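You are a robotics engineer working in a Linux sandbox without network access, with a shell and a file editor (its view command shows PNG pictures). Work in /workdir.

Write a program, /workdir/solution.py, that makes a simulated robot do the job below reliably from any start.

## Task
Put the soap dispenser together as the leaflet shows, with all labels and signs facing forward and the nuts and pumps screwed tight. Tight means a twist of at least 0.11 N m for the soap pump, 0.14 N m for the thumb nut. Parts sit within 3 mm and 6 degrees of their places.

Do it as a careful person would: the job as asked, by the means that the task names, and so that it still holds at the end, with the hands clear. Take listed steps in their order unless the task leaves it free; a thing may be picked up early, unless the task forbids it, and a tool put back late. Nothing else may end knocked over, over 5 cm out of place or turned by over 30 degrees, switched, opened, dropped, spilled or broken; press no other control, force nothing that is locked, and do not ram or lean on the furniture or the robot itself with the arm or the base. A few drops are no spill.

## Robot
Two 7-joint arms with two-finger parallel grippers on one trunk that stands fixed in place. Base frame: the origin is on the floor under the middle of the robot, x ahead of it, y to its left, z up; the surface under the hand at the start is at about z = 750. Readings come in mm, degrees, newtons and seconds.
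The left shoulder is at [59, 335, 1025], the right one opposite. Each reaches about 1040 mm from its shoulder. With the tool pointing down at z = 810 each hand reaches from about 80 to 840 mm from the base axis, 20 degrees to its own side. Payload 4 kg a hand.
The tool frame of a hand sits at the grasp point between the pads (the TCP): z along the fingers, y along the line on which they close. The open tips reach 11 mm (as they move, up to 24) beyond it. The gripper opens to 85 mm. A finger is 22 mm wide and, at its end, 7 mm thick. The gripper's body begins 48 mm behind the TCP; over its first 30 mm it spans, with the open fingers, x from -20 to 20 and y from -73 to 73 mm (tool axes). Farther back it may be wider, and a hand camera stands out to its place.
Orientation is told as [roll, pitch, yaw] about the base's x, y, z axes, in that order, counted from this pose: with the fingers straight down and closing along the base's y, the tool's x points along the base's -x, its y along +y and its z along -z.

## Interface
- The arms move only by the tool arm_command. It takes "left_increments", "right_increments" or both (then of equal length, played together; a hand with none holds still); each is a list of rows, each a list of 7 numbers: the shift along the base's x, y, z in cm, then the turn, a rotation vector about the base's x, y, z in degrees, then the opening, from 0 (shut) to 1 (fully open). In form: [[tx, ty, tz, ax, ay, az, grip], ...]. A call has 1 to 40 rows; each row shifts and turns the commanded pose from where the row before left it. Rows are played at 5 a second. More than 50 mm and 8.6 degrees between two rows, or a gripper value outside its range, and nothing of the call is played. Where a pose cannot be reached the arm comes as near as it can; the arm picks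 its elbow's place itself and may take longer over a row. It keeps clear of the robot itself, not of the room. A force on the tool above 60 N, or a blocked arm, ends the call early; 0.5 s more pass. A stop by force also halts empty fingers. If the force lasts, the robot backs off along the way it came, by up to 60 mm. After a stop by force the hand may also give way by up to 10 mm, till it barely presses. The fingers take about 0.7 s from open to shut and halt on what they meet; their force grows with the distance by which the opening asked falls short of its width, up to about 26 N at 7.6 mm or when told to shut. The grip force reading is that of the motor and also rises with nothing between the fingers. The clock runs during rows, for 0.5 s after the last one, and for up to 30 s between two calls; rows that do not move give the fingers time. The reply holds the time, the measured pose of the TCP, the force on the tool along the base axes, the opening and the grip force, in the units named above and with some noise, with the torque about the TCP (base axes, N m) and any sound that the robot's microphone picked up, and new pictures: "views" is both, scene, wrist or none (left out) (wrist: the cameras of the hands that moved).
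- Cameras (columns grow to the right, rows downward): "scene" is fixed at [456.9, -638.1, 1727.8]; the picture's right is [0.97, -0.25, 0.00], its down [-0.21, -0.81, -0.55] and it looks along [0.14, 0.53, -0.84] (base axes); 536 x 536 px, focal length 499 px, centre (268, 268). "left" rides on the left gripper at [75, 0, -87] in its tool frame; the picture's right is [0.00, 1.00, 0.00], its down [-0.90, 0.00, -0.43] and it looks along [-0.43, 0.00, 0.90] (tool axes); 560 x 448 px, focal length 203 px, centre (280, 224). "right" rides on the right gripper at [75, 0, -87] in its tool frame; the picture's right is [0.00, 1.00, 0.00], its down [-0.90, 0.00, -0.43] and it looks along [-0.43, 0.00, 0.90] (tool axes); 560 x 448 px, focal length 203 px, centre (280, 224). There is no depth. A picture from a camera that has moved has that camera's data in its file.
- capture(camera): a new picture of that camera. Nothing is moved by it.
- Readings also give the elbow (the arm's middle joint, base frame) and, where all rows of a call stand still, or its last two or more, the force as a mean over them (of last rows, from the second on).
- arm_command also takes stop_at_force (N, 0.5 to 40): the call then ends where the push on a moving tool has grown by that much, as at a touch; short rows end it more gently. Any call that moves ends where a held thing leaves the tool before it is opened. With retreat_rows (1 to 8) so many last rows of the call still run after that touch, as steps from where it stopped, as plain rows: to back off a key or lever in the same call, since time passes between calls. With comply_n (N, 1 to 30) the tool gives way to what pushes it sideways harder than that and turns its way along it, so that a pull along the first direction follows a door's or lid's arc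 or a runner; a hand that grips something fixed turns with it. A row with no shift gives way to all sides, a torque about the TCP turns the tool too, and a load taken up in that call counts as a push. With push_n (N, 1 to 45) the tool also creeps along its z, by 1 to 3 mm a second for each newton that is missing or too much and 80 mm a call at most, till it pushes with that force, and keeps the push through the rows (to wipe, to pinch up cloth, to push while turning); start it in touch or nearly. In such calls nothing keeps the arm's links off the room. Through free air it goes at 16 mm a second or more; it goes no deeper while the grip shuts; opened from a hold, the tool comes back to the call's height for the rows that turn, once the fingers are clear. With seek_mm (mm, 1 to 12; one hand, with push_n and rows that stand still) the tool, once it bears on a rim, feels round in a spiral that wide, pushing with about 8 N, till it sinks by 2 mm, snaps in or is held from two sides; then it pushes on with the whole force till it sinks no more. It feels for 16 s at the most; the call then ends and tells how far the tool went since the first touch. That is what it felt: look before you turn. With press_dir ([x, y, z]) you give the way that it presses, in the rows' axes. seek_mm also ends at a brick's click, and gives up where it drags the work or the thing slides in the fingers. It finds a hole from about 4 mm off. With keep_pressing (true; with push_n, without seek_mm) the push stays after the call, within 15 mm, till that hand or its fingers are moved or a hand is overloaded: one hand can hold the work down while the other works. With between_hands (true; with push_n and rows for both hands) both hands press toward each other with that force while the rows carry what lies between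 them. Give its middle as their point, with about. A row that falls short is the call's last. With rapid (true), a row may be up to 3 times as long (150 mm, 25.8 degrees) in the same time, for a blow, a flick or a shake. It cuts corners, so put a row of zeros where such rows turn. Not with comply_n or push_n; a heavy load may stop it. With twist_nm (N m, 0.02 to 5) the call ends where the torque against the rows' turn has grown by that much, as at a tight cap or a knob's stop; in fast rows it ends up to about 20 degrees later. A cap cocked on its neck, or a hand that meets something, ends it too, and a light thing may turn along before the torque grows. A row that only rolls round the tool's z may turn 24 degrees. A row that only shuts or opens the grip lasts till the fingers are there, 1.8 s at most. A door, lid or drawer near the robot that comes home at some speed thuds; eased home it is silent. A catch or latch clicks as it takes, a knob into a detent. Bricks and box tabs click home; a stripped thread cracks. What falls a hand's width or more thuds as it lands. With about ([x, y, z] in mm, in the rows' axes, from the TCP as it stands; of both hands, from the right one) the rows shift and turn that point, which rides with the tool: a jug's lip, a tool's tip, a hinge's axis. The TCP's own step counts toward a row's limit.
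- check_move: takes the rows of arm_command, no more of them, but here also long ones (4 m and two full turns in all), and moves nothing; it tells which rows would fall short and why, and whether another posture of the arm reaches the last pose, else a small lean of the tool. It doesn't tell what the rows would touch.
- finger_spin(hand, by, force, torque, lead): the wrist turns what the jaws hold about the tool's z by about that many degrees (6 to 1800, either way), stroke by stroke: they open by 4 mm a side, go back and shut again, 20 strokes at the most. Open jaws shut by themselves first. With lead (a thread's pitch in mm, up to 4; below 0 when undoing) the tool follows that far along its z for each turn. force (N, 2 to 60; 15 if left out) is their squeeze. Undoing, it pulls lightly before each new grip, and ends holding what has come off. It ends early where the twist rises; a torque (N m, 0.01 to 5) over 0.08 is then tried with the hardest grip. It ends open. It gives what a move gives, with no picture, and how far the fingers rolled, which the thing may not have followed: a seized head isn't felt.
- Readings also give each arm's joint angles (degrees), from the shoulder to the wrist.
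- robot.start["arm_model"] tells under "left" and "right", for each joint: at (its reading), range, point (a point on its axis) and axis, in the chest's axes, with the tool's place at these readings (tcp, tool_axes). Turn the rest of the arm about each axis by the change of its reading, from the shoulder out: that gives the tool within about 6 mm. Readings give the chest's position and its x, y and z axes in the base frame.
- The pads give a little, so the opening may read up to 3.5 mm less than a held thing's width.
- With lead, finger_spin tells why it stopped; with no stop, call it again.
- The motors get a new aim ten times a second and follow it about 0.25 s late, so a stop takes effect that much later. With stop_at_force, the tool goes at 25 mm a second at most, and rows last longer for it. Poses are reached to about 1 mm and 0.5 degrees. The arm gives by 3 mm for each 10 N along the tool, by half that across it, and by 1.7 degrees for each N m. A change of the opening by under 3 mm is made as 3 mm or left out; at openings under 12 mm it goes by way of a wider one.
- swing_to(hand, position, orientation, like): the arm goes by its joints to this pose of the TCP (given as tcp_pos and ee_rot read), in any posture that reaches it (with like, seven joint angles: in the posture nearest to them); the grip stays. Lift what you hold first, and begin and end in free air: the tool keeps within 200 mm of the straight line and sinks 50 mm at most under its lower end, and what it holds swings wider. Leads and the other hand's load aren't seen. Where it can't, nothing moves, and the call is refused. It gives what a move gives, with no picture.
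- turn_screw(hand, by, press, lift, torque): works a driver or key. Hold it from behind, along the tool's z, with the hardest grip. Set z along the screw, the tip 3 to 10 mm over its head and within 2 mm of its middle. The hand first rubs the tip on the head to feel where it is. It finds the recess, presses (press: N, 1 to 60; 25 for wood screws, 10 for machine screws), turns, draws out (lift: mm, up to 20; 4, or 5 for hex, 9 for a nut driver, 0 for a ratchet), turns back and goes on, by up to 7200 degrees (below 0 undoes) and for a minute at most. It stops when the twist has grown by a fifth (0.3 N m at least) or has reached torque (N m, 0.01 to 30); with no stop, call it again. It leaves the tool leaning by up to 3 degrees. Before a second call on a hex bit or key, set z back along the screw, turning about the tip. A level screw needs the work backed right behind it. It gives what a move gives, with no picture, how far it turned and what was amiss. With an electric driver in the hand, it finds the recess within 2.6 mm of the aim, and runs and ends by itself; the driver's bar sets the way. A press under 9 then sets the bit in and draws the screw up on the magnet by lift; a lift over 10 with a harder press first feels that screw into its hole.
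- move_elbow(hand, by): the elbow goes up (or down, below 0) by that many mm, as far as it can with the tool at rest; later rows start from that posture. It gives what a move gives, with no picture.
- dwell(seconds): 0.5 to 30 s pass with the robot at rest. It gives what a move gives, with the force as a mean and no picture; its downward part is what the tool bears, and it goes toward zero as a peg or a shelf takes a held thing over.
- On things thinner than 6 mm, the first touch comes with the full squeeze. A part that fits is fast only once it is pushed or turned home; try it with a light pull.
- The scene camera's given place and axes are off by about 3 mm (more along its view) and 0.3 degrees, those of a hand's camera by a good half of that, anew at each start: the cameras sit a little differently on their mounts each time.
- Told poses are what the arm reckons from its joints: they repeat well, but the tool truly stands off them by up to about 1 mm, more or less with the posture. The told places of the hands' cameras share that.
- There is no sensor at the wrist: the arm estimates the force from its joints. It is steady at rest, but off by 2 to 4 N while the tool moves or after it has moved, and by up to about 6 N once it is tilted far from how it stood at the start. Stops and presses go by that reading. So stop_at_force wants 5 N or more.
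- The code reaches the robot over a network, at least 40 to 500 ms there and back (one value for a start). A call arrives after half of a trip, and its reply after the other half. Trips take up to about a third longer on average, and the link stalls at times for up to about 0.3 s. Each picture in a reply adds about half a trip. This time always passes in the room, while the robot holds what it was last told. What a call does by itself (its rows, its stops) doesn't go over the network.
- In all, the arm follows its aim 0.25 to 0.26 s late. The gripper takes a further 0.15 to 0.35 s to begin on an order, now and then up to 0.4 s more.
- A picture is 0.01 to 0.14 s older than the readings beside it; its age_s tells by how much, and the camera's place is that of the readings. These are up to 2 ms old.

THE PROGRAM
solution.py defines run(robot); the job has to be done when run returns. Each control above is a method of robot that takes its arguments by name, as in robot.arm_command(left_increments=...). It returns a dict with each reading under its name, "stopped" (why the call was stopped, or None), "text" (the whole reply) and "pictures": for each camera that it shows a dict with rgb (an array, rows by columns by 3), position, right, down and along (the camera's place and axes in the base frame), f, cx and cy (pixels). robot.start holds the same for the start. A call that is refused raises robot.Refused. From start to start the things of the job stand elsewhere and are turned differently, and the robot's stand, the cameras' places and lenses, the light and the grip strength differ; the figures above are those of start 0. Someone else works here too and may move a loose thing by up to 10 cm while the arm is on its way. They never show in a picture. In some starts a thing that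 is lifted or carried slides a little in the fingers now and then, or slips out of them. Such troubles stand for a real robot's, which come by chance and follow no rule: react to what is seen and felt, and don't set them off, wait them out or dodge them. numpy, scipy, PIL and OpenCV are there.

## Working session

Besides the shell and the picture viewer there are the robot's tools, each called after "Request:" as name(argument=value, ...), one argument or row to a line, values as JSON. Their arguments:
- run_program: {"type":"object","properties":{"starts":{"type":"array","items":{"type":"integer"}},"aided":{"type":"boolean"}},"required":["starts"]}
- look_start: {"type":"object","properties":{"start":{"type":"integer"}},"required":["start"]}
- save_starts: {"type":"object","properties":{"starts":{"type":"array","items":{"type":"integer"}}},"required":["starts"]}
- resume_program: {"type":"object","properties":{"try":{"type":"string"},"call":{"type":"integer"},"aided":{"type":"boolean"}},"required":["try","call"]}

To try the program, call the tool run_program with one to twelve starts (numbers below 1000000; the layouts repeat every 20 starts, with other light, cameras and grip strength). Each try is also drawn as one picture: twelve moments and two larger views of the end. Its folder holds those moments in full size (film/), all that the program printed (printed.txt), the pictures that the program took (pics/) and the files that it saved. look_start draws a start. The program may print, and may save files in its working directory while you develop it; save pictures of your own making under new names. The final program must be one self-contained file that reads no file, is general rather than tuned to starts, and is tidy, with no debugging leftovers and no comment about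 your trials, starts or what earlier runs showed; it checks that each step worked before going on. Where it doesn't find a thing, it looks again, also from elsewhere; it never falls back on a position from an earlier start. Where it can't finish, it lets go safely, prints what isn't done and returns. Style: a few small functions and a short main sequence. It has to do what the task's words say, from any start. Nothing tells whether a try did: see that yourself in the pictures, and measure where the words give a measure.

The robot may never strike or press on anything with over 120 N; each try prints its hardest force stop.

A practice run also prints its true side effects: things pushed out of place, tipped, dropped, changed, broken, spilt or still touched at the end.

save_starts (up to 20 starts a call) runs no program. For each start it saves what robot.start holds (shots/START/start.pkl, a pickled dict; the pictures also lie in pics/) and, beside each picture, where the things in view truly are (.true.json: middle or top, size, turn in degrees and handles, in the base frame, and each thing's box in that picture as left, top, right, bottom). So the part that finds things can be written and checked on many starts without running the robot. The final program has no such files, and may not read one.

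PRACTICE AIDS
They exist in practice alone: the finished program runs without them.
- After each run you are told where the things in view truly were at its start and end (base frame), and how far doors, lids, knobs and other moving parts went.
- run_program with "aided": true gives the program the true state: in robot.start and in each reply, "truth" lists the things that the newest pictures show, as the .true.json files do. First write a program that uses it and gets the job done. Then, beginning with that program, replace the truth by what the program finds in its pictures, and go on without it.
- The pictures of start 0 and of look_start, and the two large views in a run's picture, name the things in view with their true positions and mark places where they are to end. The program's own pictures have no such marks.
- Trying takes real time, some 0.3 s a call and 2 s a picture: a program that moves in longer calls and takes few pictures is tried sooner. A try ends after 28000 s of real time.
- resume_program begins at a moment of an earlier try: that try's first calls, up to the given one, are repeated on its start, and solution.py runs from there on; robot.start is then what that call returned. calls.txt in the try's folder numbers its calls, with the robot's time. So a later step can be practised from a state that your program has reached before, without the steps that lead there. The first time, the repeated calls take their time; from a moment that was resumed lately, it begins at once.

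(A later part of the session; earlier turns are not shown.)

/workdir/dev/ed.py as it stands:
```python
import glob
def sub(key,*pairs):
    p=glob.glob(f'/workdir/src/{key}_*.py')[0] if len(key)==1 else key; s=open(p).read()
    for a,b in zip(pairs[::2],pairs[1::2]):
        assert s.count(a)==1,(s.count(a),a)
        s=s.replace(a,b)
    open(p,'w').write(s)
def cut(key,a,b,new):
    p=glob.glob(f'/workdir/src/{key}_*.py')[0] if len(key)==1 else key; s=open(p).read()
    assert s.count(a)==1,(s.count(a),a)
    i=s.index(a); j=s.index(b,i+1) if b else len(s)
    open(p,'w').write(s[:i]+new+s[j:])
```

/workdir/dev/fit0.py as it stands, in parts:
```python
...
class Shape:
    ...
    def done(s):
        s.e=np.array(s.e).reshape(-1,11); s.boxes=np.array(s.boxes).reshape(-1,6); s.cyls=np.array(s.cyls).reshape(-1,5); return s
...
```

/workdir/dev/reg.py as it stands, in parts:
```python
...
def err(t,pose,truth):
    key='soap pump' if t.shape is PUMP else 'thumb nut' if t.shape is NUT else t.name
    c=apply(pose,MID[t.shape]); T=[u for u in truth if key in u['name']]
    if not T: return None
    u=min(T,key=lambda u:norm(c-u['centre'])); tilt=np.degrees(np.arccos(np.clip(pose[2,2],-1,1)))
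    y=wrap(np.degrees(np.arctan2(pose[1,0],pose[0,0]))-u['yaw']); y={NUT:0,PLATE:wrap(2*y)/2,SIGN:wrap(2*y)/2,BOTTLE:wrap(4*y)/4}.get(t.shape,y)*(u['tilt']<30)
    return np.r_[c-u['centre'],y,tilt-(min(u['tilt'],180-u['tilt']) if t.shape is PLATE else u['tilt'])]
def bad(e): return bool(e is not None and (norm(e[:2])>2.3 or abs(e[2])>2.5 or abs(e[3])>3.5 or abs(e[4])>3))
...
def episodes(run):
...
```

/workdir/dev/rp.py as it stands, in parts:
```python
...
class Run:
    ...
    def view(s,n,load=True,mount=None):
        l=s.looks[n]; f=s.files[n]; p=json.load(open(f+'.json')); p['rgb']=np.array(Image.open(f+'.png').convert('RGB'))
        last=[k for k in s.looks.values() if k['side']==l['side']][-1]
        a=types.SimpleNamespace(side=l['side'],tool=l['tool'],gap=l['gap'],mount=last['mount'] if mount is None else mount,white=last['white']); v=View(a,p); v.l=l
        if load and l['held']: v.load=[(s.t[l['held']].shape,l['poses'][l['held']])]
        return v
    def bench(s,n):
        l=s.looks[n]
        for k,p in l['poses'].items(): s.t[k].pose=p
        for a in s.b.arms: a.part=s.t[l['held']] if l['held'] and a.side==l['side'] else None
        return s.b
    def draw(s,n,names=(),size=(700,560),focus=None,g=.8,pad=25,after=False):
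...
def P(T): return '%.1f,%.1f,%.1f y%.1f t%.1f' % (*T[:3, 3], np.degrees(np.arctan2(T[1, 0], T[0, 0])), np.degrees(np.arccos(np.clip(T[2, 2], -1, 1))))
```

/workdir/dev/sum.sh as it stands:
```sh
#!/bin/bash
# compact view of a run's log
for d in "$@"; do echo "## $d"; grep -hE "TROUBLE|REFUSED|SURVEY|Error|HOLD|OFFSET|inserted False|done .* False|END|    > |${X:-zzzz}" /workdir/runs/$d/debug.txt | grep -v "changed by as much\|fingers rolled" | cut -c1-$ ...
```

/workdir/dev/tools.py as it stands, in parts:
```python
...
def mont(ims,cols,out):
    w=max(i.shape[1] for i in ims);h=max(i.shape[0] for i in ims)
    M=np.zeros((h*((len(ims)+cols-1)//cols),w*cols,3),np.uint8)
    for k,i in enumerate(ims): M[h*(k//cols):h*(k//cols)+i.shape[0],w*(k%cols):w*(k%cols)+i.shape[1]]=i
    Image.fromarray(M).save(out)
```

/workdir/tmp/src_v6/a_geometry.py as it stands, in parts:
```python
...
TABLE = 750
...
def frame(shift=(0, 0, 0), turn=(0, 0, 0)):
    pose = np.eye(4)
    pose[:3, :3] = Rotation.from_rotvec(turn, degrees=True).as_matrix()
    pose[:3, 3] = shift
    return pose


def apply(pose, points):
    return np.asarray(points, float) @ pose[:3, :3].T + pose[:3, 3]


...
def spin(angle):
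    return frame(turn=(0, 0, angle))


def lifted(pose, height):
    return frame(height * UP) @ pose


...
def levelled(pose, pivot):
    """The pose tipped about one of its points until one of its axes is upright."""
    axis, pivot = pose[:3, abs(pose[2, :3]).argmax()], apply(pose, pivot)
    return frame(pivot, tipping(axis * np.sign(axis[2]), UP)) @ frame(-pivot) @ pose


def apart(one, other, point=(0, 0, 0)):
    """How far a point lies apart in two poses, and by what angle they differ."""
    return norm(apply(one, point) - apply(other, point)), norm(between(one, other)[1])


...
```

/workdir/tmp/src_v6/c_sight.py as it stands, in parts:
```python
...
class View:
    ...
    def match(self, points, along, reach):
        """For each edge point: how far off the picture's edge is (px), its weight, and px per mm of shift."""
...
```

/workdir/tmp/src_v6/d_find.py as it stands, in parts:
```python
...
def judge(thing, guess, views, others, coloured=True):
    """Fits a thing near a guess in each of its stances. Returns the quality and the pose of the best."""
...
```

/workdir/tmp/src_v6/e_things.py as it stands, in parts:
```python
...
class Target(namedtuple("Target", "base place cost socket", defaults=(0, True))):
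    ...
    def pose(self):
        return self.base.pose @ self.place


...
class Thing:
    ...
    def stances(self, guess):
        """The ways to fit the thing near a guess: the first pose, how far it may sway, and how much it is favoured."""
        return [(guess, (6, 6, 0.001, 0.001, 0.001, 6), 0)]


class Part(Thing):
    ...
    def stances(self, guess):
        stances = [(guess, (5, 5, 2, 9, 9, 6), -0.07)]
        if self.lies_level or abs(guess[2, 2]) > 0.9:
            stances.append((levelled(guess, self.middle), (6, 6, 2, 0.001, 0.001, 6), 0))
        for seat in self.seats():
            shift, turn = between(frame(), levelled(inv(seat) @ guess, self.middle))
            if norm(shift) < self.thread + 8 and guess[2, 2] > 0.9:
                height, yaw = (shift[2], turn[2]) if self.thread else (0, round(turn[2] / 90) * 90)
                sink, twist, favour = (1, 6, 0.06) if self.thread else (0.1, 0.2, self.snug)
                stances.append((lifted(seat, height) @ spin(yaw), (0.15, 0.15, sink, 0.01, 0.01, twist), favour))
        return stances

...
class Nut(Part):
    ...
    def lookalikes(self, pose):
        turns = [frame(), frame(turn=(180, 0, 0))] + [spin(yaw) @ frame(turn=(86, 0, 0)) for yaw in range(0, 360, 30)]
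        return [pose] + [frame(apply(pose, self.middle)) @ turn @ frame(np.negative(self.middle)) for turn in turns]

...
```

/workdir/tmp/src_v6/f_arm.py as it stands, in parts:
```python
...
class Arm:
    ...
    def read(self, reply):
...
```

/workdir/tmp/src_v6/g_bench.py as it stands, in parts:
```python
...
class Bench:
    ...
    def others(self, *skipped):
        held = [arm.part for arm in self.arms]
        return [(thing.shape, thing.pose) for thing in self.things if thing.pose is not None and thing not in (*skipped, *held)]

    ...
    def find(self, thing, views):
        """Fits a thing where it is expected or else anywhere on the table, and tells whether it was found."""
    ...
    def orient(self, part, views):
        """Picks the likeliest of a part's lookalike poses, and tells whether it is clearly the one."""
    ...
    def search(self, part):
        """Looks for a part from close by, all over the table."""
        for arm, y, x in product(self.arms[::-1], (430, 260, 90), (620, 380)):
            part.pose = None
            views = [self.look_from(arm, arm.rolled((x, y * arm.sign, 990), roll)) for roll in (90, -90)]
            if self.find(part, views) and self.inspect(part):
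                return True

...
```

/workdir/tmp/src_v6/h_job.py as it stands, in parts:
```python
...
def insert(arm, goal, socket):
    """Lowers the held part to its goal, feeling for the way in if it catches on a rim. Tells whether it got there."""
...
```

View /workdir/runs/049_start90/film.png

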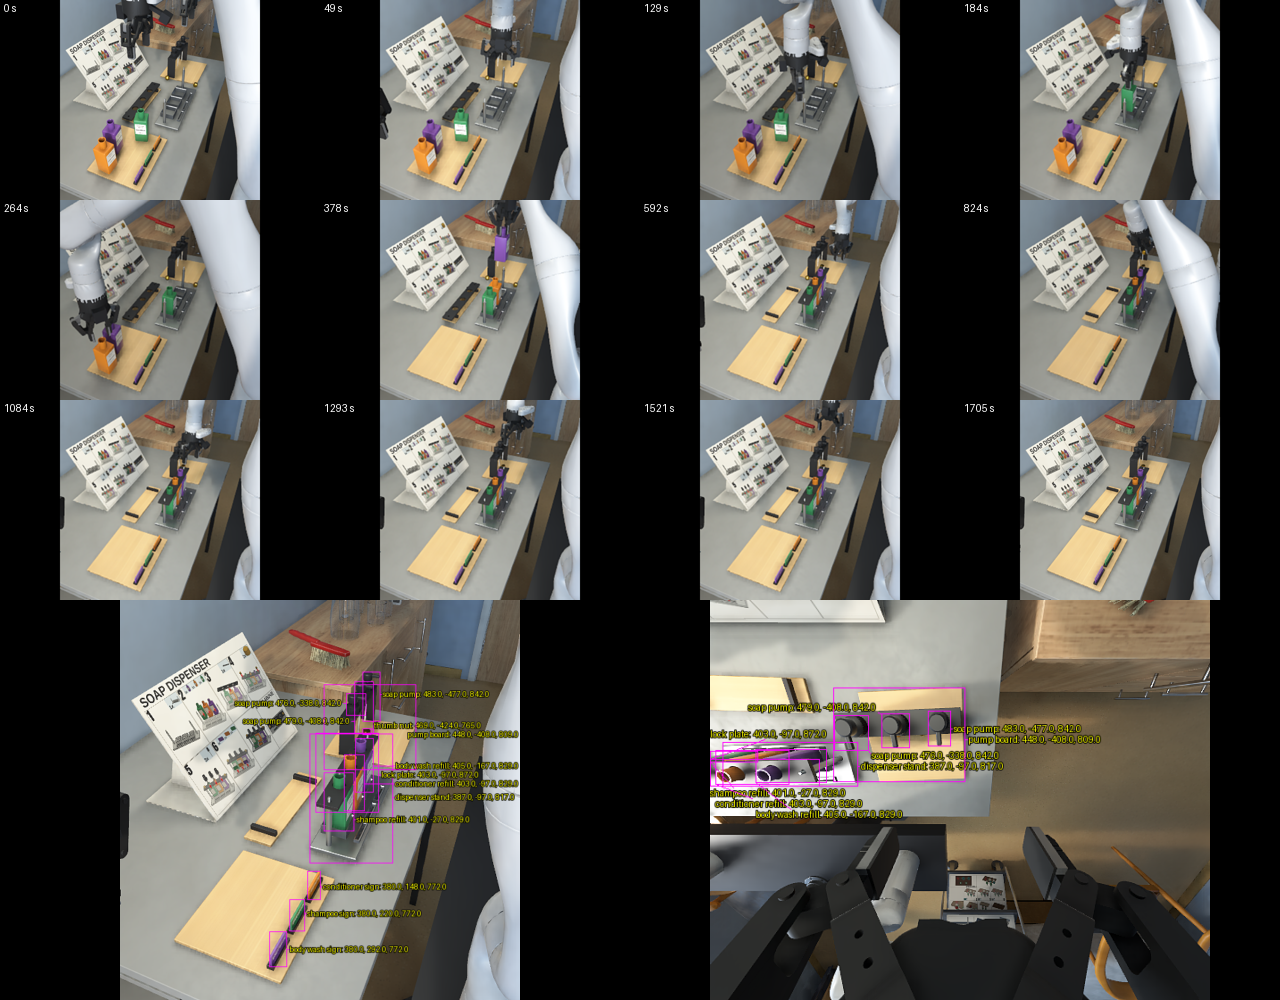

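```bash
cd /workdir && cat > tmp/h3.py <<'EOF'
import sys,re,glob,numpy as np
np.set_printoptions(precision=1,suppress=True,linewidth=200)
for kind in ('nut','refill','sign','pump','plate'):
    E=[];H=[]
    for f in sorted(sum((glob.glob(f'/workdir/runs/{p}*/debug.txt') for p in sys.argv[1:]),[])):
        last=None; held=None
        for l in open(f):
            if ' picked ' in l: held=kind in l.split('picked')[1][:22]; lean=l; 
            if held and (m:=re.search(r'look.*held ERR \[(.*)\]',l)): last=np.array(m[1].split(),float)
            if held and 'insert goal' in l and last is not None:
                H.append(last)
                if kind=='nut' and (abs(last[2])>1.5 or np.hypot(*last[:2])>2): print(f[14:25],lean[:90].strip(),last)
                last=None
    H=np.array(H); print(kind,len(H),'mean',H.mean(0),'sd',H.std(0),'max',abs(H).max(0))
EOF
python3 tmp/h3.py 042 043 048 049; awk '/===== left thumb nut/{p=1} p' runs/043_start70/debug.txt | grep -E "=====|PLAN|TROUBLE|picked|inserted|    > |orient .*nut" | cut -c1-170 | head -30
```

```text
042_start20 [379 1075s]  picked right thumb nut r 549.9,-325.1,794.7 lean -0,-0 yaw -122 roll 48/46 ga [1.4 0.4 1.8]
043_start65 [352 988s]  picked right thumb nut l 488.8,-237.8,783.3 lean 7,-44 yaw 10 roll -63/-66 gap [ 2.1  1.9 -0.5]
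049_start90 [292 821s]  picked right thumb nut l 506.9,-270.4,784.1 lean -30,2 yaw 85 roll -59/-66 gap [-0.5  1.4 -2.5]
nut 81 mean [ 0.  -0.   0.3] sd [0.6 0.6 0.7] max [2.1 1.9 2.5]
refill 132 mean [-0.   0.1  0. ] sd [0.7 0.7 1.3] max [2.  2.3 5.2]
sign 133 mean [-0.1  0.  -0.1] sd [0.9 0.6 0.6] max [3.9 2.7 3.1]
pump 105 mean [0.  0.  0.2] sd [1.  1.3 1.2] max [ 8.3 11.6 10.5]
plate 43 mean [ 0.1  0.2 -0.1] sd [0.5 0.5 0.5] max [1.2 2.  1.3]
[250 739s] ===== left thumb nut
[254 755s]   orient left thumb nut False 77/0 76/0 68/-8 77/0 63/2 357.1,-287.8,760.8 y-175.5 t90.0 ERR [-0.4  0.2 -0.2] y-3 T86
[256 762s]   orient left thumb nut True 82/2 73/0 64/0 78/2 65/0 357.3,-287.8,760.8 y-173.8 t90.0 ERR [-0.4  0.1 -0.2] y-1 T86
[256 762s] PLAN left thumb nut right grip [  0.   19.8   9.  -90.    0.   90. ] to pump board 74.0,-60.0,14.3 y-90.0 t35.0 rolls 60 155 0.9s
[265 786s]  picked left thumb nut r 356.8,-281.1,789.1 lean 6,-0 yaw -84 roll 89/83 gap 22.0
[273 807s]    > arm_command r stopped in row 9 (right hand): the force on the tool changed by as much as was asked; the commanded  [394.5, -489.8, 783.9] F [0.9, -2.6, 0.
[273 807s]  inserted True [-0.1 -0.   0.4] [ 0.  -0.   0.1]
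[280 827s]   orient left thumb nut True 89/0 89/0 86/-3 393.8,-480.5,759.0 y-179.7 t0.0 ERR [-0.2  0.5  1. ] y-20 T0
[280 827s] PLAN left thumb nut right grip [ -0.    0.   26.8  -0.   -0.  -50. ] to stand -125.0,16.0,132.5 y0.0 t0.0 rolls -44 -13 1.8s
[289 855s]  picked left thumb nut r 393.6,-480.3,792.5 lean 0,0 yaw 130 roll -9/-43 gap 21.5
[290 856s]    > arm_command r stopped in row 5 (right hand): the held thing left the tool; the commanded pose is now the measured  [393.1, -480.5, 941.7] F [0.1, -1.8, -1
[290 856s] TROUBLE it slipped out of the fingers @ read<play<follow<rise<look_from<home_in<put<advance
[309 897s]   orient left thumb nut True 89/0 89/0 85/-4 384.6,-494.4,757.9 y-0.4 t0.0 ERR [-0.4 -0.4 -0.1] y160 T0
[309 897s]   orient right thumb nut False 72/0 63/0 62/-7 51/0 65/0 59/0 61/0 61/0 72/0 64/0 507.4,-291.5,760.8 y151.8 t90.0 ERR [ 0.7 -0.3 -1.2] y-27 T27
[313 934s]   orient left thumb nut True 85/0 85/0 82/-6 384.5,-493.3,758.9 y0.2 t0.0 ERR [-0.5  0.7  0.9] y160 T0
[313 934s] PLAN left thumb nut right grip [  0.   -0.   26.8   0.    0.  100. ] to stand -125.0,16.0,132.5 y180.0 t0.0 rolls -72 -43 1.6s
[322 962s]  picked left thumb nut r 384.6,-493.4,793.1 lean 0,0 yaw 100 roll -31/-71 gap 21.5
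[329 978s]    > arm_command r stopped in row 10 (right hand): the force on the tool changed by as much as was asked; the commanded [398.8, 27.7, 910.6] F [1.5, -1.1, 0.7]
[329 978s]  inserted True [ 0.1  0.1 -0. ] [ 0.1  0.  -0.2]
[336 994s]   orient left thumb nut True 80/0 80/0 71/-3 399.3,27.9,882.0 y93.6 t0.0 ERR [-0.7 -0.1 -0. ] y160 T0
[422 1192s] ===== done left thumb nut True
[422 1192s] ===== right thumb nut
[431 1214s]   orient right thumb nut False 61/0 63/0 66/-1 54/-0 61/0 66/-2 65/0 62/0 62/0 62/0 65/0 66/0 60/-2 53/-0 515.2,-289.2,761.1 y-120.9 t90.0 ERR [-0.8 -0.6 -0.9
[434 1226s]   orient right thumb nut False 64/0 62/0 55/-4 49/0 57/0 50/0 48/0 58/0 55/0 56/0 62/-5 513.4,-289.0,761.3 y-137.2 t90.0 ERR [-1.4  1.1 -0.7] y44 T27
[438 1237s]   orient right thumb nut False 61/-4 63/0 58/-1 49/-4 59/-2 53/0 49/0 56/0 57/-3 55/-3 62/3 60/-5 509.1,-286.0,755.0 y0.2 t0.0 ERR [-0.9 -1.  -0. ] y-179 T27
[442 1252s]   orient right thumb nut False 66/0 64/0 56/-2 48/-6 56/-5 54/-5 58/-1 55/-3 48/4 54/1 514.4,-289.2,761.0 y-126.2 t90.0 ERR [-1.3 -0.1 -1. ] y55 T27
[446 1269s]   orient right thumb nut False 58/4 65/0 58/1 48/-6 54/-5 55/-5 56/1 55/0 52/-3 55/5 56/1 514.7,-289.4,760.8 y-124.1 t90.0 ERR [-1.1 -0.4 -1.2] y57 T27
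[446 1269s] TROUBLE there is no room to take it @ plan<advance<persist<assemble<run<run
[451 1285s]   orient right thumb nut False 69/0 64/0 61/-6 55/0 57/-2 64/0 60/0 62/0 55/0 65/0 66/-1 66/2 513.0,-289.2,763.8 y-131.6 t90.0 ERR [-2.2  0.4  1.8] y49 T27
[454 1296s]   orient right thumb nut False 63/0 66/0 57/-7 52/-3 56/0 51/0 53/0 60/0 53/-1 510.4,-286.2,757.1 y0.1 t0.0 ERR [ 0.4 -1.2  2.1] y-179 T27
```

```bash
cd /workdir && awk '/===== shampoo refill/{p=1} /===== done shampoo refill True/{p=0} p' runs/049_start84/debug.txt | grep -v "IN_PLACE\|changed by as much\|unwind\|  ->" | head -60 | cut -c1-170; W=150 X="zzz" dev/sum.sh 049_start8{0,1,2,3,5,6,7,8,9} 049_start91 | grep -v "sank and bears\|END" | head -50
```

```text
[32 95s] ===== shampoo refill
[36 139s]  look l 568.2,227.2,975.5 lean -0,-0 yaw -97 roll 77/101
[38 147s]  look l 516.7,126.7,975.8 lean 0,0 yaw 43 roll -108/-107
[38 147s]   find shampoo refill 2 v True q 0.59/0.59 n1 555.7,233.6,781.1 y-176.4 t91.1 ERR [-0.3 -0.8  0.9] y1 T90 0.2s
[38 147s]   orient shampoo refill True  m 8 -2 0 0 555.7,233.6,781.1 y-176.4 t91.1 ERR [-0.3 -0.8  0.9] y1 T90
[38 147s] PLAN shampoo refill right grip [-0.  -6.7 88.7 45.  -0.  90. ] to stand -70.0,16.0,12.0 y0.0 t0.0 rolls 102 54 0.7s
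[43 161s]  look r 561.3,144.9,976.8 lean 46,9 yaw -91 roll 77/81
[43 161s]   find shampoo refill 1 v True q 0.68/0.68 n1 561.3,234.5,779.4 y-179.6 t90.0 ERR [1.8 0.  0.4] y-3 T90 0.1s
[43 161s] TROUBLE the shampoo refill has been moved @ home_in<approach<pick<advance<persist<assemble
[47 171s]  look l 569.2,227.1,975.9 lean 0,-0 yaw -97 roll 84/101
[49 179s]  look l 519.0,126.4,976.2 lean -0,0 yaw 43 roll -100/-107
[49 179s]   find shampoo refill 2 v True q 0.60/0.60 n1 555.6,233.6,780.7 y-176.3 t91.1 ERR [-0.2 -0.7  0.4] y1 T90 0.2s
[49 179s]   orient shampoo refill True  m 8 -3 0 0 555.6,233.6,780.7 y-176.3 t91.1 ERR [-0.2 -0.7  0.4] y1 T90
[49 179s] PLAN shampoo refill right grip [-0.  -9.2 84.5 75.  -0.  90. ] to stand -70.0,16.0,12.0 y0.0 t0.0 rolls 60 35 0.5s
[54 192s]  look r 560.4,148.7,976.2 lean 18,8 yaw -88 roll 52/54
[54 192s]   find shampoo refill 1 v True q 0.69/0.69 n1 558.9,233.9,778.9 y-178.4 t90.0 ERR [ 0.8 -0.5 -0.1] y-1 T90 0.1s
[54 192s] TROUBLE the shampoo refill has been moved @ home_in<approach<pick<advance<persist<assemble
[58 202s]  look l 569.0,226.2,975.9 lean -0,-0 yaw -98 roll 85/100
[60 210s]  look l 516.4,125.4,976.5 lean -0,-0 yaw 42 roll -98/-107
[60 210s]   find stand 2 v True q 0.65/0.65 n1 430.0,54.6,750.0 y-112.3 t0.0 ERR [0.  0.6 0.5] y-0 T0 0.2s
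[60 210s]   find shampoo refill 2 v True q 0.59/0.59 n1 555.8,233.5,781.0 y-176.3 t91.3 ERR [-0.1 -0.8  0.5] y1 T90 0.2s
[60 210s]   orient shampoo refill True  m 8 -2 0 0 555.8,233.5,781.0 y-176.3 t91.3 ERR [-0.1 -0.8  0.5] y1 T90
[60 210s] PLAN shampoo refill right grip [ -0.   -6.7  88.7  45.   -0.  -90. ] to stand -70.0,16.0,12.0 y0.0 t0.0 rolls -78 -126 0.6s
[65 224s]  look r 562.6,144.6,976.8 lean 46,10 yaw 90 roll -93/-98
[65 224s]   find shampoo refill 1 v True q 0.67/0.67 n1 558.1,234.2,779.5 y-177.8 t89.9 ERR [ 0.7 -0.2  0.6] y-1 T90 0.1s
[68 234s]  look r 563.6,145.7,851.9 lean 45,10 yaw 88 roll -83/-89
[68 234s]   find shampoo refill 2 v True q 0.72/0.72 n1 556.5,234.1,779.6 y-177.1 t89.9 ERR [-0.  -0.3  0.8] y-0 T90 0.1s
[69 238s] TROUBLE the fingers met something @ grasp<pick<advance<persist<assemble<run
[69 238s] ===== done shampoo refill False
[69 238s] ===== conditioner refill
[74 250s]  look l 519.6,502.6,975.4 lean -0,-0 yaw -66 roll 78/100
[76 258s]  look l 528.1,390.2,975.6 lean 0,-0 yaw 74 roll -105/-106
[76 258s]   find refill board 2 v True q 0.71/0.71 n1 505.1,370.1,750.0 y-89.9 t0.0 ERR [0.1 0.1 0. ] y0 T0 0.1s
[76 258s]   find conditioner refill 2 v True q 0.81/0.81 n1 545.0,448.1,758.3 y-5.7 t0.0 ERR [0.  0.1 0.8] y89 T0 0.2s
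[76 258s]   orient conditioner refill False  m -3 0 -2 0 545.0,448.1,758.3 y84.3 t0.0 ERR [0.  0.1 0.8] y179 T0
[78 263s]  look l 603.1,452.2,975.7 lean -0,0 yaw -176 roll -13/-3
[78 263s]   find refill board 3 v True q 0.70/0.70 n1 505.0,370.1,750.0 y-89.9 t0.0 ERR [0.  0.1 0. ] y0 T0 0.1s
[78 263s]   find conditioner refill 3 v True q 0.79/0.79 n1 545.0,448.0,758.4 y84.7 t0.0 ERR [-0.   0.   0.9] y180 T0 0.2s
[78 263s]   orient conditioner refill False  m -3 -2 0 -3 545.0,448.0,758.4 y-95.3 t0.0 ERR [-0.   0.   0.9] y-0 T0
[81 270s]  look l 586.0,404.4,921.9 lean 0,0 yaw 134 roll -52/-47
[81 270s]   find refill board 4 v True q 0.71/0.71 n1 504.9,370.0,750.0 y-89.9 t0.0 ERR [-0.1  0.   0. ] y0 T0 0.1s
[81 270s]   find conditioner refill 4 v True q 0.78/0.78 n1 545.0,448.0,758.4 y-95.3 t0.0 ERR [-0.   0.   0.9] y-0 T0 0.2s
[81 270s]   orient conditioner refill False  m 0 -3 -5 -2 545.0,448.0,758.4 y-95.3 t0.0 ERR [-0.   0.   0.9] y-0 T0
[85 281s]  look l 579.9,496.4,895.4 lean 0,-0 yaw -126 roll 26/44
[85 281s]   find refill board 5 v True q 0.71/0.71 n1 504.8,370.0,750.0 y-89.9 t0.0 ERR [-0.2 -0.   0. ] y0 T0 0.1s
[85 281s]   find conditioner refill 5 v True q 0.79/0.79 n1 545.0,447.9,758.4 y-95.1 t0.0 ERR [-0.  -0.1  0.9] y-0 T0 0.2s
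[85 281s]   orient conditioner refill True  m 0 -3 -4 -6 545.0,447.9,758.4 y-95.1 t0.0 ERR [-0.  -0.1  0.9] y-0 T0
[85 281s] PLAN conditioner refill left grip [  0.    0.  133.2  -0.    0.  -90. ] to stand 0.0,16.0,12.0 y0.0 t0.0 rolls -11 22 0.3s
[89 289s]  look l 545.1,447.6,971.8 lean 0,0 yaw 175 roll -22/-12
[89 289s]   find conditioner refill 1 v True q 0.68/0.68 n1 544.6,448.1,757.9 y-95.5 t0.0 ERR [-0.4  0.1  0.4] y-0 T0 0.1s
[92 294s]  look l 544.3,448.3,929.3 lean 0,0 yaw 174 roll -23/-12
[92 294s]   find conditioner refill 2 v True q 0.71/0.71 n1 544.5,448.1,757.9 y-95.6 t0.0 ERR [-0.5  0.1  0.4] y-1 T0 0.1s
[95 302s]  picked conditioner refill l 544.3,448.3,918.5 lean 0,0 yaw 174 roll -23/-12 gap 24.0
[98 308s]  look l 444.5,48.5,1082.9 lean -0,0 yaw 158 roll 16/20 held ERR [-0.5  0.2  0.6] y-0 T0
[98 308s]   find stand 1 v True q 0.63/0.63 n1 429.6,54.5,750.0 y-112.1 t0.0 ERR [-0.4  0.5  0.5] y-0 T0 0.1s
[101 318s]  look l 444.2,48.8,928.8 lean -0,0 yaw 158 roll 17/21 held ERR [-0.8 -0.5 -0.5] y-0 T0
[101 318s]   find stand 2 v True q 0.66/0.66 n1 429.4,54.7,750.0 y-112.2 t0.0 ERR [-0.6  0.7  0.5] y-0 T0 0.2s
[101 318s]  insert goal 444.1,48.7,894.8 aim err [-0.1  0.2  0. ] [-0.1  0.1  0. ]
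[102 323s]  inserted True [ 0.2  0.  -0.1] [ 0.3 -0.1  0.1]
[102 323s]  let go l 444.3,48.7,894.7 lean 0,-0 yaw 158 roll 18/23 -0.8,16.2,11.9 y0.1 t0.3
## 049_start80
[0 0s] SURVEY
[324 845s] TROUBLE the right thumb nut has been moved @ home_in<approach<pick<advance<persist<assemble
[751 1885s]    > arm_command r  the right tool went since the first touch: [0.3, 2.1, 0.0] [506.7, -110.8, 912.8] F [-4.5, -4.1, 9.0] [0.1, -0.04, 0.1
## 049_start81
[0 0s] SURVEY
[177 498s]  inserted False [ 1.7  1.  21.5] [-0.4 -0.2  0.1]
[180 502s]  look r 549.7,-115.3,971.7 lean -0,0 yaw -88 roll 67/62 HOLD change [ 0.3 -0.  -0.3] [ 0.  -1.3  0.1] held ERR [0.6 0.1 0.2] y180 T1
## 049_start82
[0 0s] SURVEY
[138 421s]  look l 505.6,405.0,1033.9 lean -75,-1 yaw 90 roll -124/-134 HOLD change [ 0.7 -0.2  5.1] [-0.   3.5  0.2] held ERR [-0.4  0.8 -0.5] y0 T4
[162 484s]    > arm_command l stopped in row 5 (left hand): the held thing left the tool; the commanded pose is now the measured o heard: thud [488.2,
[162 484s] TROUBLE it slipped out of the fingers @ read<play<follow<travel<look_from<home_in<put<advance
[164 488s] SURVEY
[197 584s]    > arm_command l stopped in row 6 (left hand): the held thing left the tool; the commanded pose is now the measured o heard: thud [473.3,
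[197 584s] TROUBLE it slipped out of the fingers @ read<play<follow<travel<look_from<home_in<put<advance
[199 588s] SURVEY
[536 1430s]  look r 436.2,54.9,1074.7 lean -0,-0 yaw -162 roll -35/-33 HOLD change [-0.9  0.  -0.2] [-0.1  0.9 -0. ] held ERR [ 0.  -1.7  0.7] y7 T2
[780 2073s]    > arm_command l stopped in row 21 (left hand): the held thing left the tool; the commanded pose is now the measured  heard: thud [380.6
[780 2073s] TROUBLE it slipped out of the fingers @ read<play<follow<lower<look_from<home_in<put
[783 2078s] SURVEY
[824 2187s]  look l 381.3,68.6,815.7 lean -5,-23 yaw -13 roll -58/-58 HOLD change [-0.7  0.   2.6] [-0.1 -0.7  0. ] held ERR [ 1.7 -0.3 -0.1] y0 T0
## 049_start83
[0 0s] SURVEY
[895 2236s]    > arm_command r  the right tool went since the first touch: [-1.2, 0.1, -0.1] [300.7, -103.3, 797.4] F [-0.3, -1.5, 8.4] [0.04, 0.13, 0
## 049_start85
[0 0s] SURVEY
[838 2034s]  look l 430.5,197.7,812.7 lean 0,0 yaw 0 roll -138/-146 HOLD change [-0.9 -0.   0.2] [-0.  -2.4  0. ] held ERR [ 0.1 -0.2 -0.4] y-0 T0
## 049_start86
[0 0s] SURVEY
[128 363s]  look l 437.0,-46.4,1083.9 lean 0,-0 yaw 135 roll 9/5 HOLD change [ 0.2 -0.3 -0.7] [ 0.1  0.  -5.5] held ERR [-0.8 -0.2 -0.6] y-0 T0
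[198 541s]  look r 505.0,-111.4,970.8 lean -0,-0 yaw -135 roll 8/12 HOLD change [-0.  -0.   5.3] [ 0.  -0.7 -0.1] held ERR [0.7 0.3 0.8] y-180 T0
[471 1159s]  look r 486.6,4.0,1026.8 lean 0,0 yaw 165 roll -46/-58 HOLD change [-0.8 -0.  -1.2] [-0.1  0.   2.3] held ERR [-0.2 -0.4 -0.1] y2 T0
[550 1372s]    > arm_command r  the right tool went since the first touch: [-0.4, 0.4, -0.1] [438.1, -45.9, 912.6] F [0.7, -0.8, 5.6] [-0.05, -0.09, -
[815 2034s]  look l 430.1,247.3,985.2 lean 0,-0 yaw 180 roll 12/21 HOLD change [-0.8 -0.   3.4] [ 0.  -1.3 -0.1] held ERR [-0.4 -0.6 -1.2] y-0 T0
[846 2118s]  look r 346.5,-54.1,983.3 lean -17,-17 yaw -45 roll 56/57 HOLD change [-1.4  0.1  3. ] [-0.  -1.9  0.1] held ERR [-0.2 -0.2 -0.2] y0 T0
## 049_start87
[0 0s] SURVEY
## 049_start88
[0 0s] SURVEY
[60 193s]  inserted False [ 1.1 -0.2 18.2] [-0.2 -0.3 -0.2]
[67 211s]  inserted False [ 0.2 -0.3 18.2] [-0.1 -0.3 -0. ]
[73 225s]  look l 448.3,-100.3,928.4 lean 0,0 yaw 130 roll 1/3 HOLD change [-1.   0.  -0.2] [-0.1 -0.  -4. ] held ERR [-0.4  0.3 -0.3] y-0 T0
[196 537s]  look r 343.6,-47.5,925.4 lean 0,-0 yaw -80 roll 47/46 HOLD change [-0.4 -0.1  2.9] [ 0.  -0.8 -0.1] held ERR [-0.4 -0.9 -1.3] y180 T0
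## 049_start89
[0 0s] SURVEY
[109 300s]  look l 473.9,-105.3,1083.7 lean -0,-0 yaw 136 roll 1/5 HOLD change [-3.1  1.   0.8] [-0.4 -1.5 -1.5] held ERR [ 0.7 -0.9  0.8] y2 T2
[160 427s]    > arm_command l stopped in row 5 (left hand): the held thing left the tool; the commanded pose is now the measured o heard: thud [615.1,
[160 427s] TROUBLE it slipped out of the fingers @ read<play<follow<rise<look_from<home_in<put<advance
[162 430s] SURVEY
```

```bash
cd /workdir && cat > tmp/h4.py <<'EOF'
import sys; sys.path.insert(0,'/workdir/dev')
from reg import *
R=Run('049_start84'); ims=[R.draw(n,['shampoo refill'],(460,400),'shampoo refill',after=True,pad=40) for n in (36,38,68)]
R=Run('049_start90'); ims+=[R.draw(n,['right thumb nut'],(460,400),'right thumb nut',after=True,pad=25) for n in (235,239,247)]
mont(ims,3)
EOF
python3 tmp/h4.py; awk '/===== done body wash refill/{p=1} /===== lock plate/{p=0} p' runs/049_start84/debug.txt | grep -v "IN_PLACE\|changed by as much\|unwind\|  ->" | head -24 | cut -c1-150
```

```text
[157 470s] ===== done body wash refill True
[157 470s] ===== shampoo refill
[160 479s]  look l 566.5,227.1,975.4 lean 0,-0 yaw -98 roll 85/100
[162 487s]  look l 515.8,125.8,975.1 lean 0,0 yaw 43 roll -98/-106
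[162 487s]   find stand 2 v True q 0.62/0.62 n1 429.9,54.6,750.0 y-112.3 t0.0 ERR [-0.1  0.6  0.5] y-0 T0 0.1s
[162 487s]   find shampoo refill 2 v True q 0.19/0.79 n9 572.0,238.8,774.0 y-12.6 t90.0 ERR [ 0.3 -0.  -0. ] y-168 T90 2.2s
[162 487s]   orient shampoo refill False  m 0 0 -4 0 572.0,238.8,774.0 y-12.6 t90.0 ERR [ 0.3 -0.  -0. ] y-168 T90
[164 494s]  look l 612.7,139.5,975.5 lean -0,0 yaw 152 roll -7/-4
[164 494s]   find stand 3 v True q 0.63/0.63 n1 429.9,54.4,750.0 y-112.2 t0.0 ERR [-0.1  0.4  0.5] y-0 T0 0.3s
[164 494s]   find shampoo refill 3 v True q 0.75/0.75 n1 572.0,238.9,773.8 y-12.6 t90.0 ERR [ 0.3  0.  -0.2] y-168 T90 0.2s
[164 494s]   orient shampoo refill False  m 0 1 -6 0 572.0,238.9,773.8 y-12.6 t90.0 ERR [ 0.3  0.  -0.2] y-168 T90
[167 504s]  look l 572.5,108.5,849.5 lean -0,0 yaw 103 roll -45/-47
[167 504s]   find stand 4 v True q 0.64/0.64 n1 429.8,54.4,750.0 y-112.3 t0.0 ERR [-0.2  0.4  0.5] y-0 T0 0.3s
[167 504s]   find shampoo refill 4 v True q 0.74/0.74 n1 572.0,238.9,773.8 y-12.6 t90.0 ERR [ 0.3  0.  -0.2] y-168 T90 0.2s
[167 504s]   orient shampoo refill False  m 0 1 -7 0 572.0,238.9,773.8 y-12.6 t90.0 ERR [ 0.3  0.  -0.2] y-168 T90
[171 518s]  look l 615.5,190.5,851.3 lean 0,0 yaw -158 roll 33/43
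[171 518s]   find stand 5 v True q 0.64/0.64 n1 429.8,54.4,750.0 y-112.3 t0.0 ERR [-0.2  0.4  0.5] y-0 T0 0.4s
[171 518s]   find shampoo refill 5 v True q 0.74/0.74 n1 572.0,238.8,774.0 y-12.6 t90.0 ERR [ 0.3 -0.1 -0. ] y-168 T90 0.3s
[171 518s]   orient shampoo refill False  m 0 5 -8 0 572.0,238.8,774.0 y19.2 t90.0 ERR [ 0.3 -0.1 -0. ] y-136 T90
[175 530s]  look l 530.8,220.7,874.7 lean -0,0 yaw -62 roll 113/140
[175 530s]   find stand 6 v True q 0.65/0.65 n1 429.9,54.3,750.0 y-112.2 t0.0 ERR [-0.1  0.3  0.5] y-0 T0 0.4s
[175 530s]   find shampoo refill 6 v True q 0.74/0.74 n1 572.0,238.7,774.0 y9.2 t90.0 ERR [ 0.3 -0.2  0. ] y-146 T90 0.2s
[175 530s]   orient shampoo refill True  m 5 -7 0 0 572.0,238.7,774.0 y9.2 t90.0 ERR [ 0.3 -0.2  0. ] y-146 T90
[175 530s] PLAN shampoo refill left grip [15.9  0.  29.3  0.  75.  -0. ] to refill board -75.0,50.0,8.0 y180.0 t0.0 rolls -59 -141 1.5s
```

View /workdir/tmp/a.png

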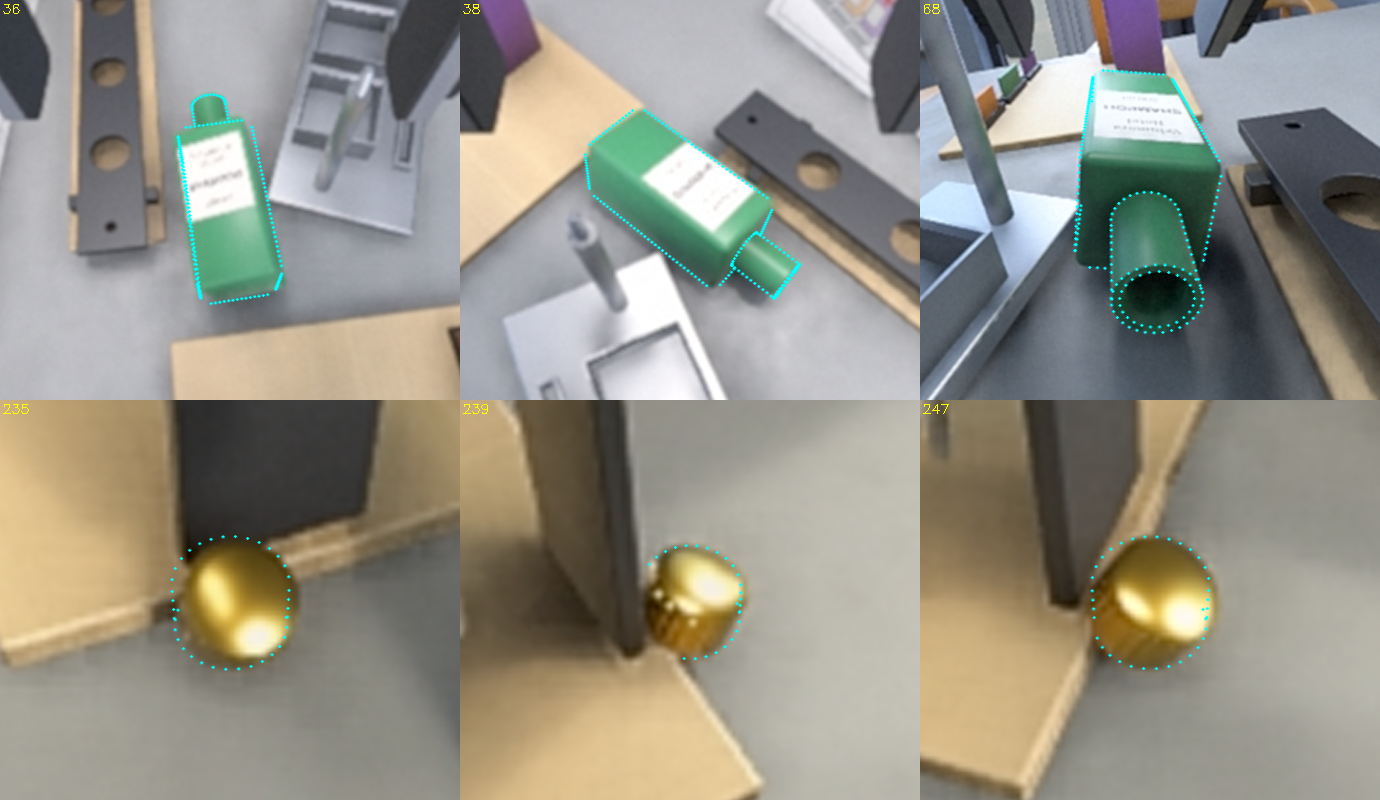

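```bash
cd /workdir && cat > tmp/h5.py <<'EOF'
import sys; sys.path.insert(0,'/workdir/dev')
from reg import *
only=sys.argv[1]; E=[]
for run in sys.argv[2:]:
    txt=open(f'/workdir/runs/{run}/debug.txt').read().split('\n'); picks=set()
    for k,l in enumerate(txt):
        if ' picked ' in l:
            j=k
            while ' find ' not in txt[j]: j-=1
            picks.add(int(txt[j][1:].split()[0]))
    for R,b,t,L in episodes(run):
        if only not in t.name or L[-1] not in picks: continue
        V=[R.view(n) for n in L]; q,p=judge(t,t.pose,V,b.others(t)); truth=sum((R.looks[n]['truth'] for n in L),[]); e=err(t,p,truth)
        if e is not None:
            E.append(e)
            if norm(e[:3])>2 or abs(e[4])>4.5: print(run,L[-1],t.name,'%.2f'%q,e)
E=np.array(E); np.set_printoptions(precision=2); print(only,len(E),'mean',E.mean(0),'rms',np.sqrt((E**2).mean(0)))
EOF
export OMP_NUM_THREADS=1; R=$(cd runs; ls -d 049*); (python3 tmp/h5.py nut $R > tmp/n1.txt &  python3 tmp/h5.py refill $R > tmp/n2.txt; wait); cat tmp/n1.txt tmp/n2.txt
python3 - <<'EOF'
import sys; sys.path.insert(0,'dev')
from ed import *
sub('e', '''        stances = [(guess, (5, 5, 2, 9, 9, 6), -0.07)]
        if self.lies_level or abs(guess[2, 2]) > 0.9:
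            stances.append((levelled(guess, self.middle), (6, 6, 2, 0.001, 0.001, 6), 0))
''', '''        level, stances = levelled(guess, self.middle), [(guess, (5, 5, 2, 9, 9, 6), -0.07)]
        if apart(level, guess)[1] > 6:
            stances.append((guess, (5, 5, 2, 1, 1, 6), -0.02))
        if self.lies_level or abs(guess[2, 2]) > 0.9:
            heights = np.array([TABLE, TABLE + 8]) - apply(level, self.shape.corners)[:, 2].min()
            stances.append((level, (6, 6, 2, 0.001, 0.001, 6), 0))
            stances += [(lifted(level, height), (6, 6, 0.1, 0.001, 0.001, 6), 0.04) for height in heights if abs(height) < 3.5]
''',
'''        turns = [frame(), frame(turn=(180, 0, 0))] + [spin(yaw) @ frame(turn=(86, 0, 0)) for yaw in range(0, 360, 30)]
''', '''        turns = [spin(yaw) @ frame(turn=(lean, 0, 0)) for lean in (0, 30, 86, 180) for yaw in range(0, 360, 30 if lean % 180 else 360)]
''')
EOF
(python3 tmp/h5.py nut $R > tmp/n1.txt &  python3 tmp/h5.py refill $R > tmp/n2.txt; wait); cat tmp/n1.txt tmp/n2.txt
```

```text
049_start90 254 right thumb nut 0.54 [  0.1   0.8   0.6   0.  -14.6]
049_start90 289 right thumb nut 0.81 [-0.5  1.8 -1.6  0.   0. ]
nut 26 mean [-0.18  0.17  0.79  0.   -0.52] rms [0.56 0.59 1.05 0.   3.03]
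049_start90 134 body wash refill 0.70 [-1.5  1.4 -0.7 -0.   0. ]
refill 42 mean [-0.16  0.08  0.18  0.1   0.02] rms [0.62 0.73 0.54 0.52 0.11]
049_start90 254 right thumb nut 0.54 [  0.1   0.8   0.6   0.  -14.6]
nut 26 mean [-0.37  0.26  0.16  0.   -0.52] rms [0.67 0.62 0.46 0.   3.03]
refill 42 mean [-0.09  0.05  0.45  0.09  0.  ] rms [0.52 0.68 0.47 0.57 0.  ]
```

```bash
cd /workdir && cat > tmp/h6.py <<'EOF'
import sys,time; sys.path.insert(0,'/workdir/dev')
from reg import *
def replay(run):
    R=Run(run); N=list(R.looks); lines=open(R.dir+'/debug.txt').read().split('\n'); done=set()
    for k,l in enumerate(lines):
        if (m:=re.match(r'\[(\d+) \d+s\]   find (.* nut) 2 v True',l)) and 'orient' in lines[k+1]:
            n,name=int(m[1]),m[2]; i=N.index(n); b=R.bench(n); t=R.t[name]
            if t.pose is None: continue
            L=[N[i-1],n]; j=k
            while 'PLAN' not in lines[j] and 'DRAG' not in lines[j] and 'SCREW' not in lines[j]:
                if (m:=re.match(r'\[(\d+) \d+s\]  look',lines[j])): L.append(int(m[1]))
                j+=1
            key=(name,tuple(t.pose[:2,3]//20))
            if key in done: continue
            done.add(key); t.base=None; V=[R.view(x) for x in L]; truth=sum((R.looks[x]['truth'] for x in L),[])
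            for c in range(2,len(L)+1):
                t0=time.time(); f=b.find(t,V[:c]); ok=b.orient(t,V[:c]); e=err(t,t.pose,truth)
                if ok or c==len(L): print(run,n,name,'%d/%d'%(c,len(L)),ok,P(t.pose),e,'%.1fs'%(time.time()-t0),'BAD'*bad(e),flush=True); break
for r in sys.argv[1:]: replay(r)
EOF
export OMP_NUM_THREADS=1; (python3 tmp/h6.py 049_start90 049_start8{0,1,2,3,4} > tmp/n1.txt &  python3 tmp/h6.py 049_start8{5,6,7,8,9} 049_start91 > tmp/n2.txt; wait); cat tmp/n1.txt tmp/n2.txt | cut -c5-
```

```text
start90 187 left thumb nut 3/3 True 358.0,-287.6,761.0 y-175.4 t90.0 [0.5 0.3 0.  0.  4. ] 3.2s BAD
start90 213 left thumb nut 2/2 True 396.5,-481.1,758.0 y-179.6 t0.0 [ 0.5 -0.1  0.   0.   0. ] 2.3s 
start90 224 left thumb nut 2/2 True 475.2,-422.0,758.0 y0.3 t0.0 [0.2 0.  0.  0.  0. ] 3.2s 
start90 228 left thumb nut 2/2 True 475.3,-422.3,758.0 y0.6 t0.0 [ 0.3 -0.3 -0.   0.   0. ] 2.1s 
start90 232 right thumb nut 5/6 True 510.1,-288.0,755.8 y179.3 t29.4 [ 0.1  0.4 -0.1  0.   2.4] 4.5s 
start90 281 right thumb nut 2/2 True 507.7,-278.2,750.0 y0.4 t0.0 [ 0.7  0.8 -0.   0.   0. ] 2.0s 
start90 308 right thumb nut 4/5 True 471.4,-368.8,766.7 y-116.7 t81.6 [ 1.2  0.3 -1.3  0.  -4.4] 5.2s BAD
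start90 318 right thumb nut 5/5 True 472.3,-367.9,769.0 y-113.6 t90.0 [ 1.9  0.9 -0.   0.   4. ] 5.2s BAD
start80 188 left thumb nut 2/2 True 575.1,-323.7,758.0 y0.0 t0.0 [0.1 0.3 0.  0.  0. ] 2.1s 
start80 213 left thumb nut 2/2 False 633.2,34.5,882.3 y49.1 t0.0 [ 0.2 -0.5  0.3  0.   0. ] 1.8s 
start80 308 right thumb nut 5/5 True 697.1,-508.7,759.9 y25.3 t80.8 [ 0.1  0.   0.1  0.  -5.2] 6.7s BAD
start80 329 right thumb nut 5/5 True 697.2,-508.4,759.9 y24.5 t83.3 [ 0.   0.2 -0.2  0.  -2.7] 5.3s 
start80 364 right thumb nut 2/2 True 547.7,-462.7,758.0 y-179.0 t0.0 [-0.3 -0.7  0.   0.   0. ] 2.9s 
start80 387 right thumb nut 2/2 True 469.6,-154.3,881.9 y-86.8 t0.0 [ 0.6 -0.3 -0.1  0.   0. ] 1.8s 
start81 196 left thumb nut 2/2 True 416.9,-483.1,758.0 y-0.0 t0.0 [-0.1 -1.1  0.   0.   0. ] 2.1s 
start81 219 left thumb nut 2/2 True 459.0,-243.0,882.1 y46.3 t0.0 [-0.  -1.   0.1  0.   0. ] 1.7s 
start81 310 right thumb nut 2/2 True 581.7,-524.6,758.0 y-0.1 t0.0 [-0.3 -0.6  0.   0.   0. ] 2.1s 
start81 333 right thumb nut 2/2 False 451.5,6.8,882.3 y-178.6 t0.0 [ 0.5 -0.2  0.3  0.   0. ] 1.7s 
start82 284 left thumb nut 2/3 True 304.5,-387.9,750.0 y149.8 t0.0 [-0.5  0.1  0.   0.   0. ] 2.0s 
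start82 313 left thumb nut 2/2 True 449.3,108.7,882.2 y29.4 t0.0 [1.3 0.7 0.2 0.  0. ] 1.7s 
start82 406 right thumb nut 2/2 True 564.7,-266.6,758.0 y-149.8 t0.0 [-0.3  0.4  0.   0.   0. ] 2.2s 
start82 431 right thumb nut 3/3 False 394.0,-135.3,882.2 y120.5 t0.0 [-0.  -0.3  0.2  0.   0. ] 2.6s 
start83 185 left thumb nut 2/2 True 346.1,-392.8,750.0 y0.1 t0.0 [0.1 0.2 0.  0.  0. ] 4.0s 
start83 208 left thumb nut 2/2 False 457.8,27.5,881.9 y56.5 t0.0 [-0.2 -0.5 -0.1  0.   0. ] 2.2s 
start83 303 right thumb nut 2/2 True 368.4,-470.3,758.0 y0.2 t0.0 [-0.6 -0.3  0.   0.   0. ] 2.6s 
start83 326 right thumb nut 2/2 False 320.7,-181.2,882.1 y60.1 t0.0 [-0.3 -0.2  0.1  0.   0. ] 2.6s 
start84 260 left thumb nut 2/2 True 408.5,-368.9,750.0 y0.0 t0.0 [0.5 0.1 0.  0.  0. ] 3.2s 
start84 285 left thumb nut 2/2 True 492.0,164.5,882.3 y60.0 t0.0 [-0.   0.5  0.3  0.   0. ] 4.1s 
start84 378 right thumb nut 2/2 True 456.1,-369.7,751.1 y0.8 t0.0 [0.1 0.3 1.1 0.  0. ] 3.3s 
start84 401 right thumb nut 2/2 True 396.6,-66.4,882.2 y149.9 t0.0 [-0.4 -0.4  0.2  0.   0. ] 2.1s 
start85 177 left thumb nut 2/2 True 440.2,-473.3,758.0 y-0.5 t0.0 [ 0.2 -0.3  0.   0.   0. ] 2.1s 
start85 204 left thumb nut 2/2 True 444.7,88.1,881.8 y53.1 t0.0 [-0.3  0.1 -0.2  0.   0. ] 1.6s 
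start85 299 right thumb nut 2/2 True 500.4,-238.7,750.0 y-0.3 t0.0 [ 0.4 -0.7 -0.   0.   0. ] 2.0s 
start85 326 right thumb nut 2/2 True 483.6,-158.1,882.1 y8.3 t0.0 [-0.4 -0.1  0.1  0.   0. ] 1.7s 
start86 214 left thumb nut 2/2 True 630.7,-261.6,750.0 y-0.7 t0.0 [-0.3  0.4  0.   0.   0. ] 2.1s 
start86 237 left thumb nut 4/4 False 525.9,42.4,882.0 y47.1 t0.0 [-0.1 -0.6 -0.   0.   0. ] 3.0s 
start86 336 right thumb nut 2/2 True 614.4,-331.1,750.0 y-0.3 t0.0 [ 0.4 -0.1  0.   0.   0. ] 2.0s 
start86 359 right thumb nut 3/3 False 349.0,-133.7,882.3 y45.6 t0.0 [-0.   0.3  0.3  0.   0. ] 2.5s 
start87 189 left thumb nut 2/2 True 413.6,-469.2,758.0 y-0.0 t0.0 [-0.4  0.8  0.   0.   0. ] 2.5s 
start87 212 left thumb nut 2/2 True 402.7,-188.3,881.9 y59.9 t0.0 [-0.3 -0.3 -0.1  0.   0. ] 1.6s 
start87 303 right thumb nut 2/2 True 403.7,-359.5,758.0 y0.5 t0.0 [-0.3  0.5  0.   0.   0. ] 2.0s 
start87 328 right thumb nut 2/2 True 378.8,60.4,882.3 y-175.8 t0.0 [-0.2  0.4  0.3  0.   0. ] 1.8s 
start88 209 left thumb nut 2/2 True 409.0,-420.4,758.0 y-0.2 t0.0 [-1.   0.6  0.   0.   0. ] 2.1s 
start88 232 left thumb nut 2/2 True 457.5,-154.7,882.1 y55.9 t0.0 [-0.5  0.3  0.1  0.   0. ] 1.7s 
start88 323 right thumb nut 2/2 True 445.4,-293.6,758.0 y0.6 t0.0 [-1.6  0.4  0.   0.   0. ] 2.2s 
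start88 350 right thumb nut 2/2 False 409.4,91.9,887.6 y88.2 t90.0 [-0.6  0.7 -1.4  0.  90. ] 1.7s BAD
start89 275 left thumb nut 2/2 True 445.9,-340.2,750.0 y-0.2 t0.0 [-1.1  0.8  0.   0.   0. ] 2.1s 
start89 298 left thumb nut 2/2 False 413.2,-214.8,882.2 y16.2 t0.0 [-0.8  0.2  0.2  0.   0. ] 1.7s 
start89 389 right thumb nut 2/2 True 449.7,-413.5,750.0 y0.2 t0.0 [-0.3  0.5  0.   0.   0. ] 2.8s 
start89 412 right thumb nut 2/2 False 533.8,4.0,882.1 y60.2 t0.0 [-0.2  0.   0.1  0.   0. ] 2.6s 
start91 197 left thumb nut 2/2 True 276.3,-298.7,750.0 y0.3 t0.0 [ 0.3 -0.7  0.   0.   0. ] 2.9s 
start91 220 left thumb nut 3/3 True 433.3,-3.9,882.4 y119.1 t0.0 [0.3 0.1 0.4 0.  0. ] 2.4s 
start91 313 right thumb nut 2/2 True 423.6,-316.7,758.0 y-0.3 t0.0 [ 0.6 -0.7  0.   0.   0. ] 2.2s 
start91 338 right thumb nut 3/3 True 247.6,-170.2,882.1 y-58.5 t0.0 [ 0.6 -0.2  0.1  0.   0. ] 2.5s 
```

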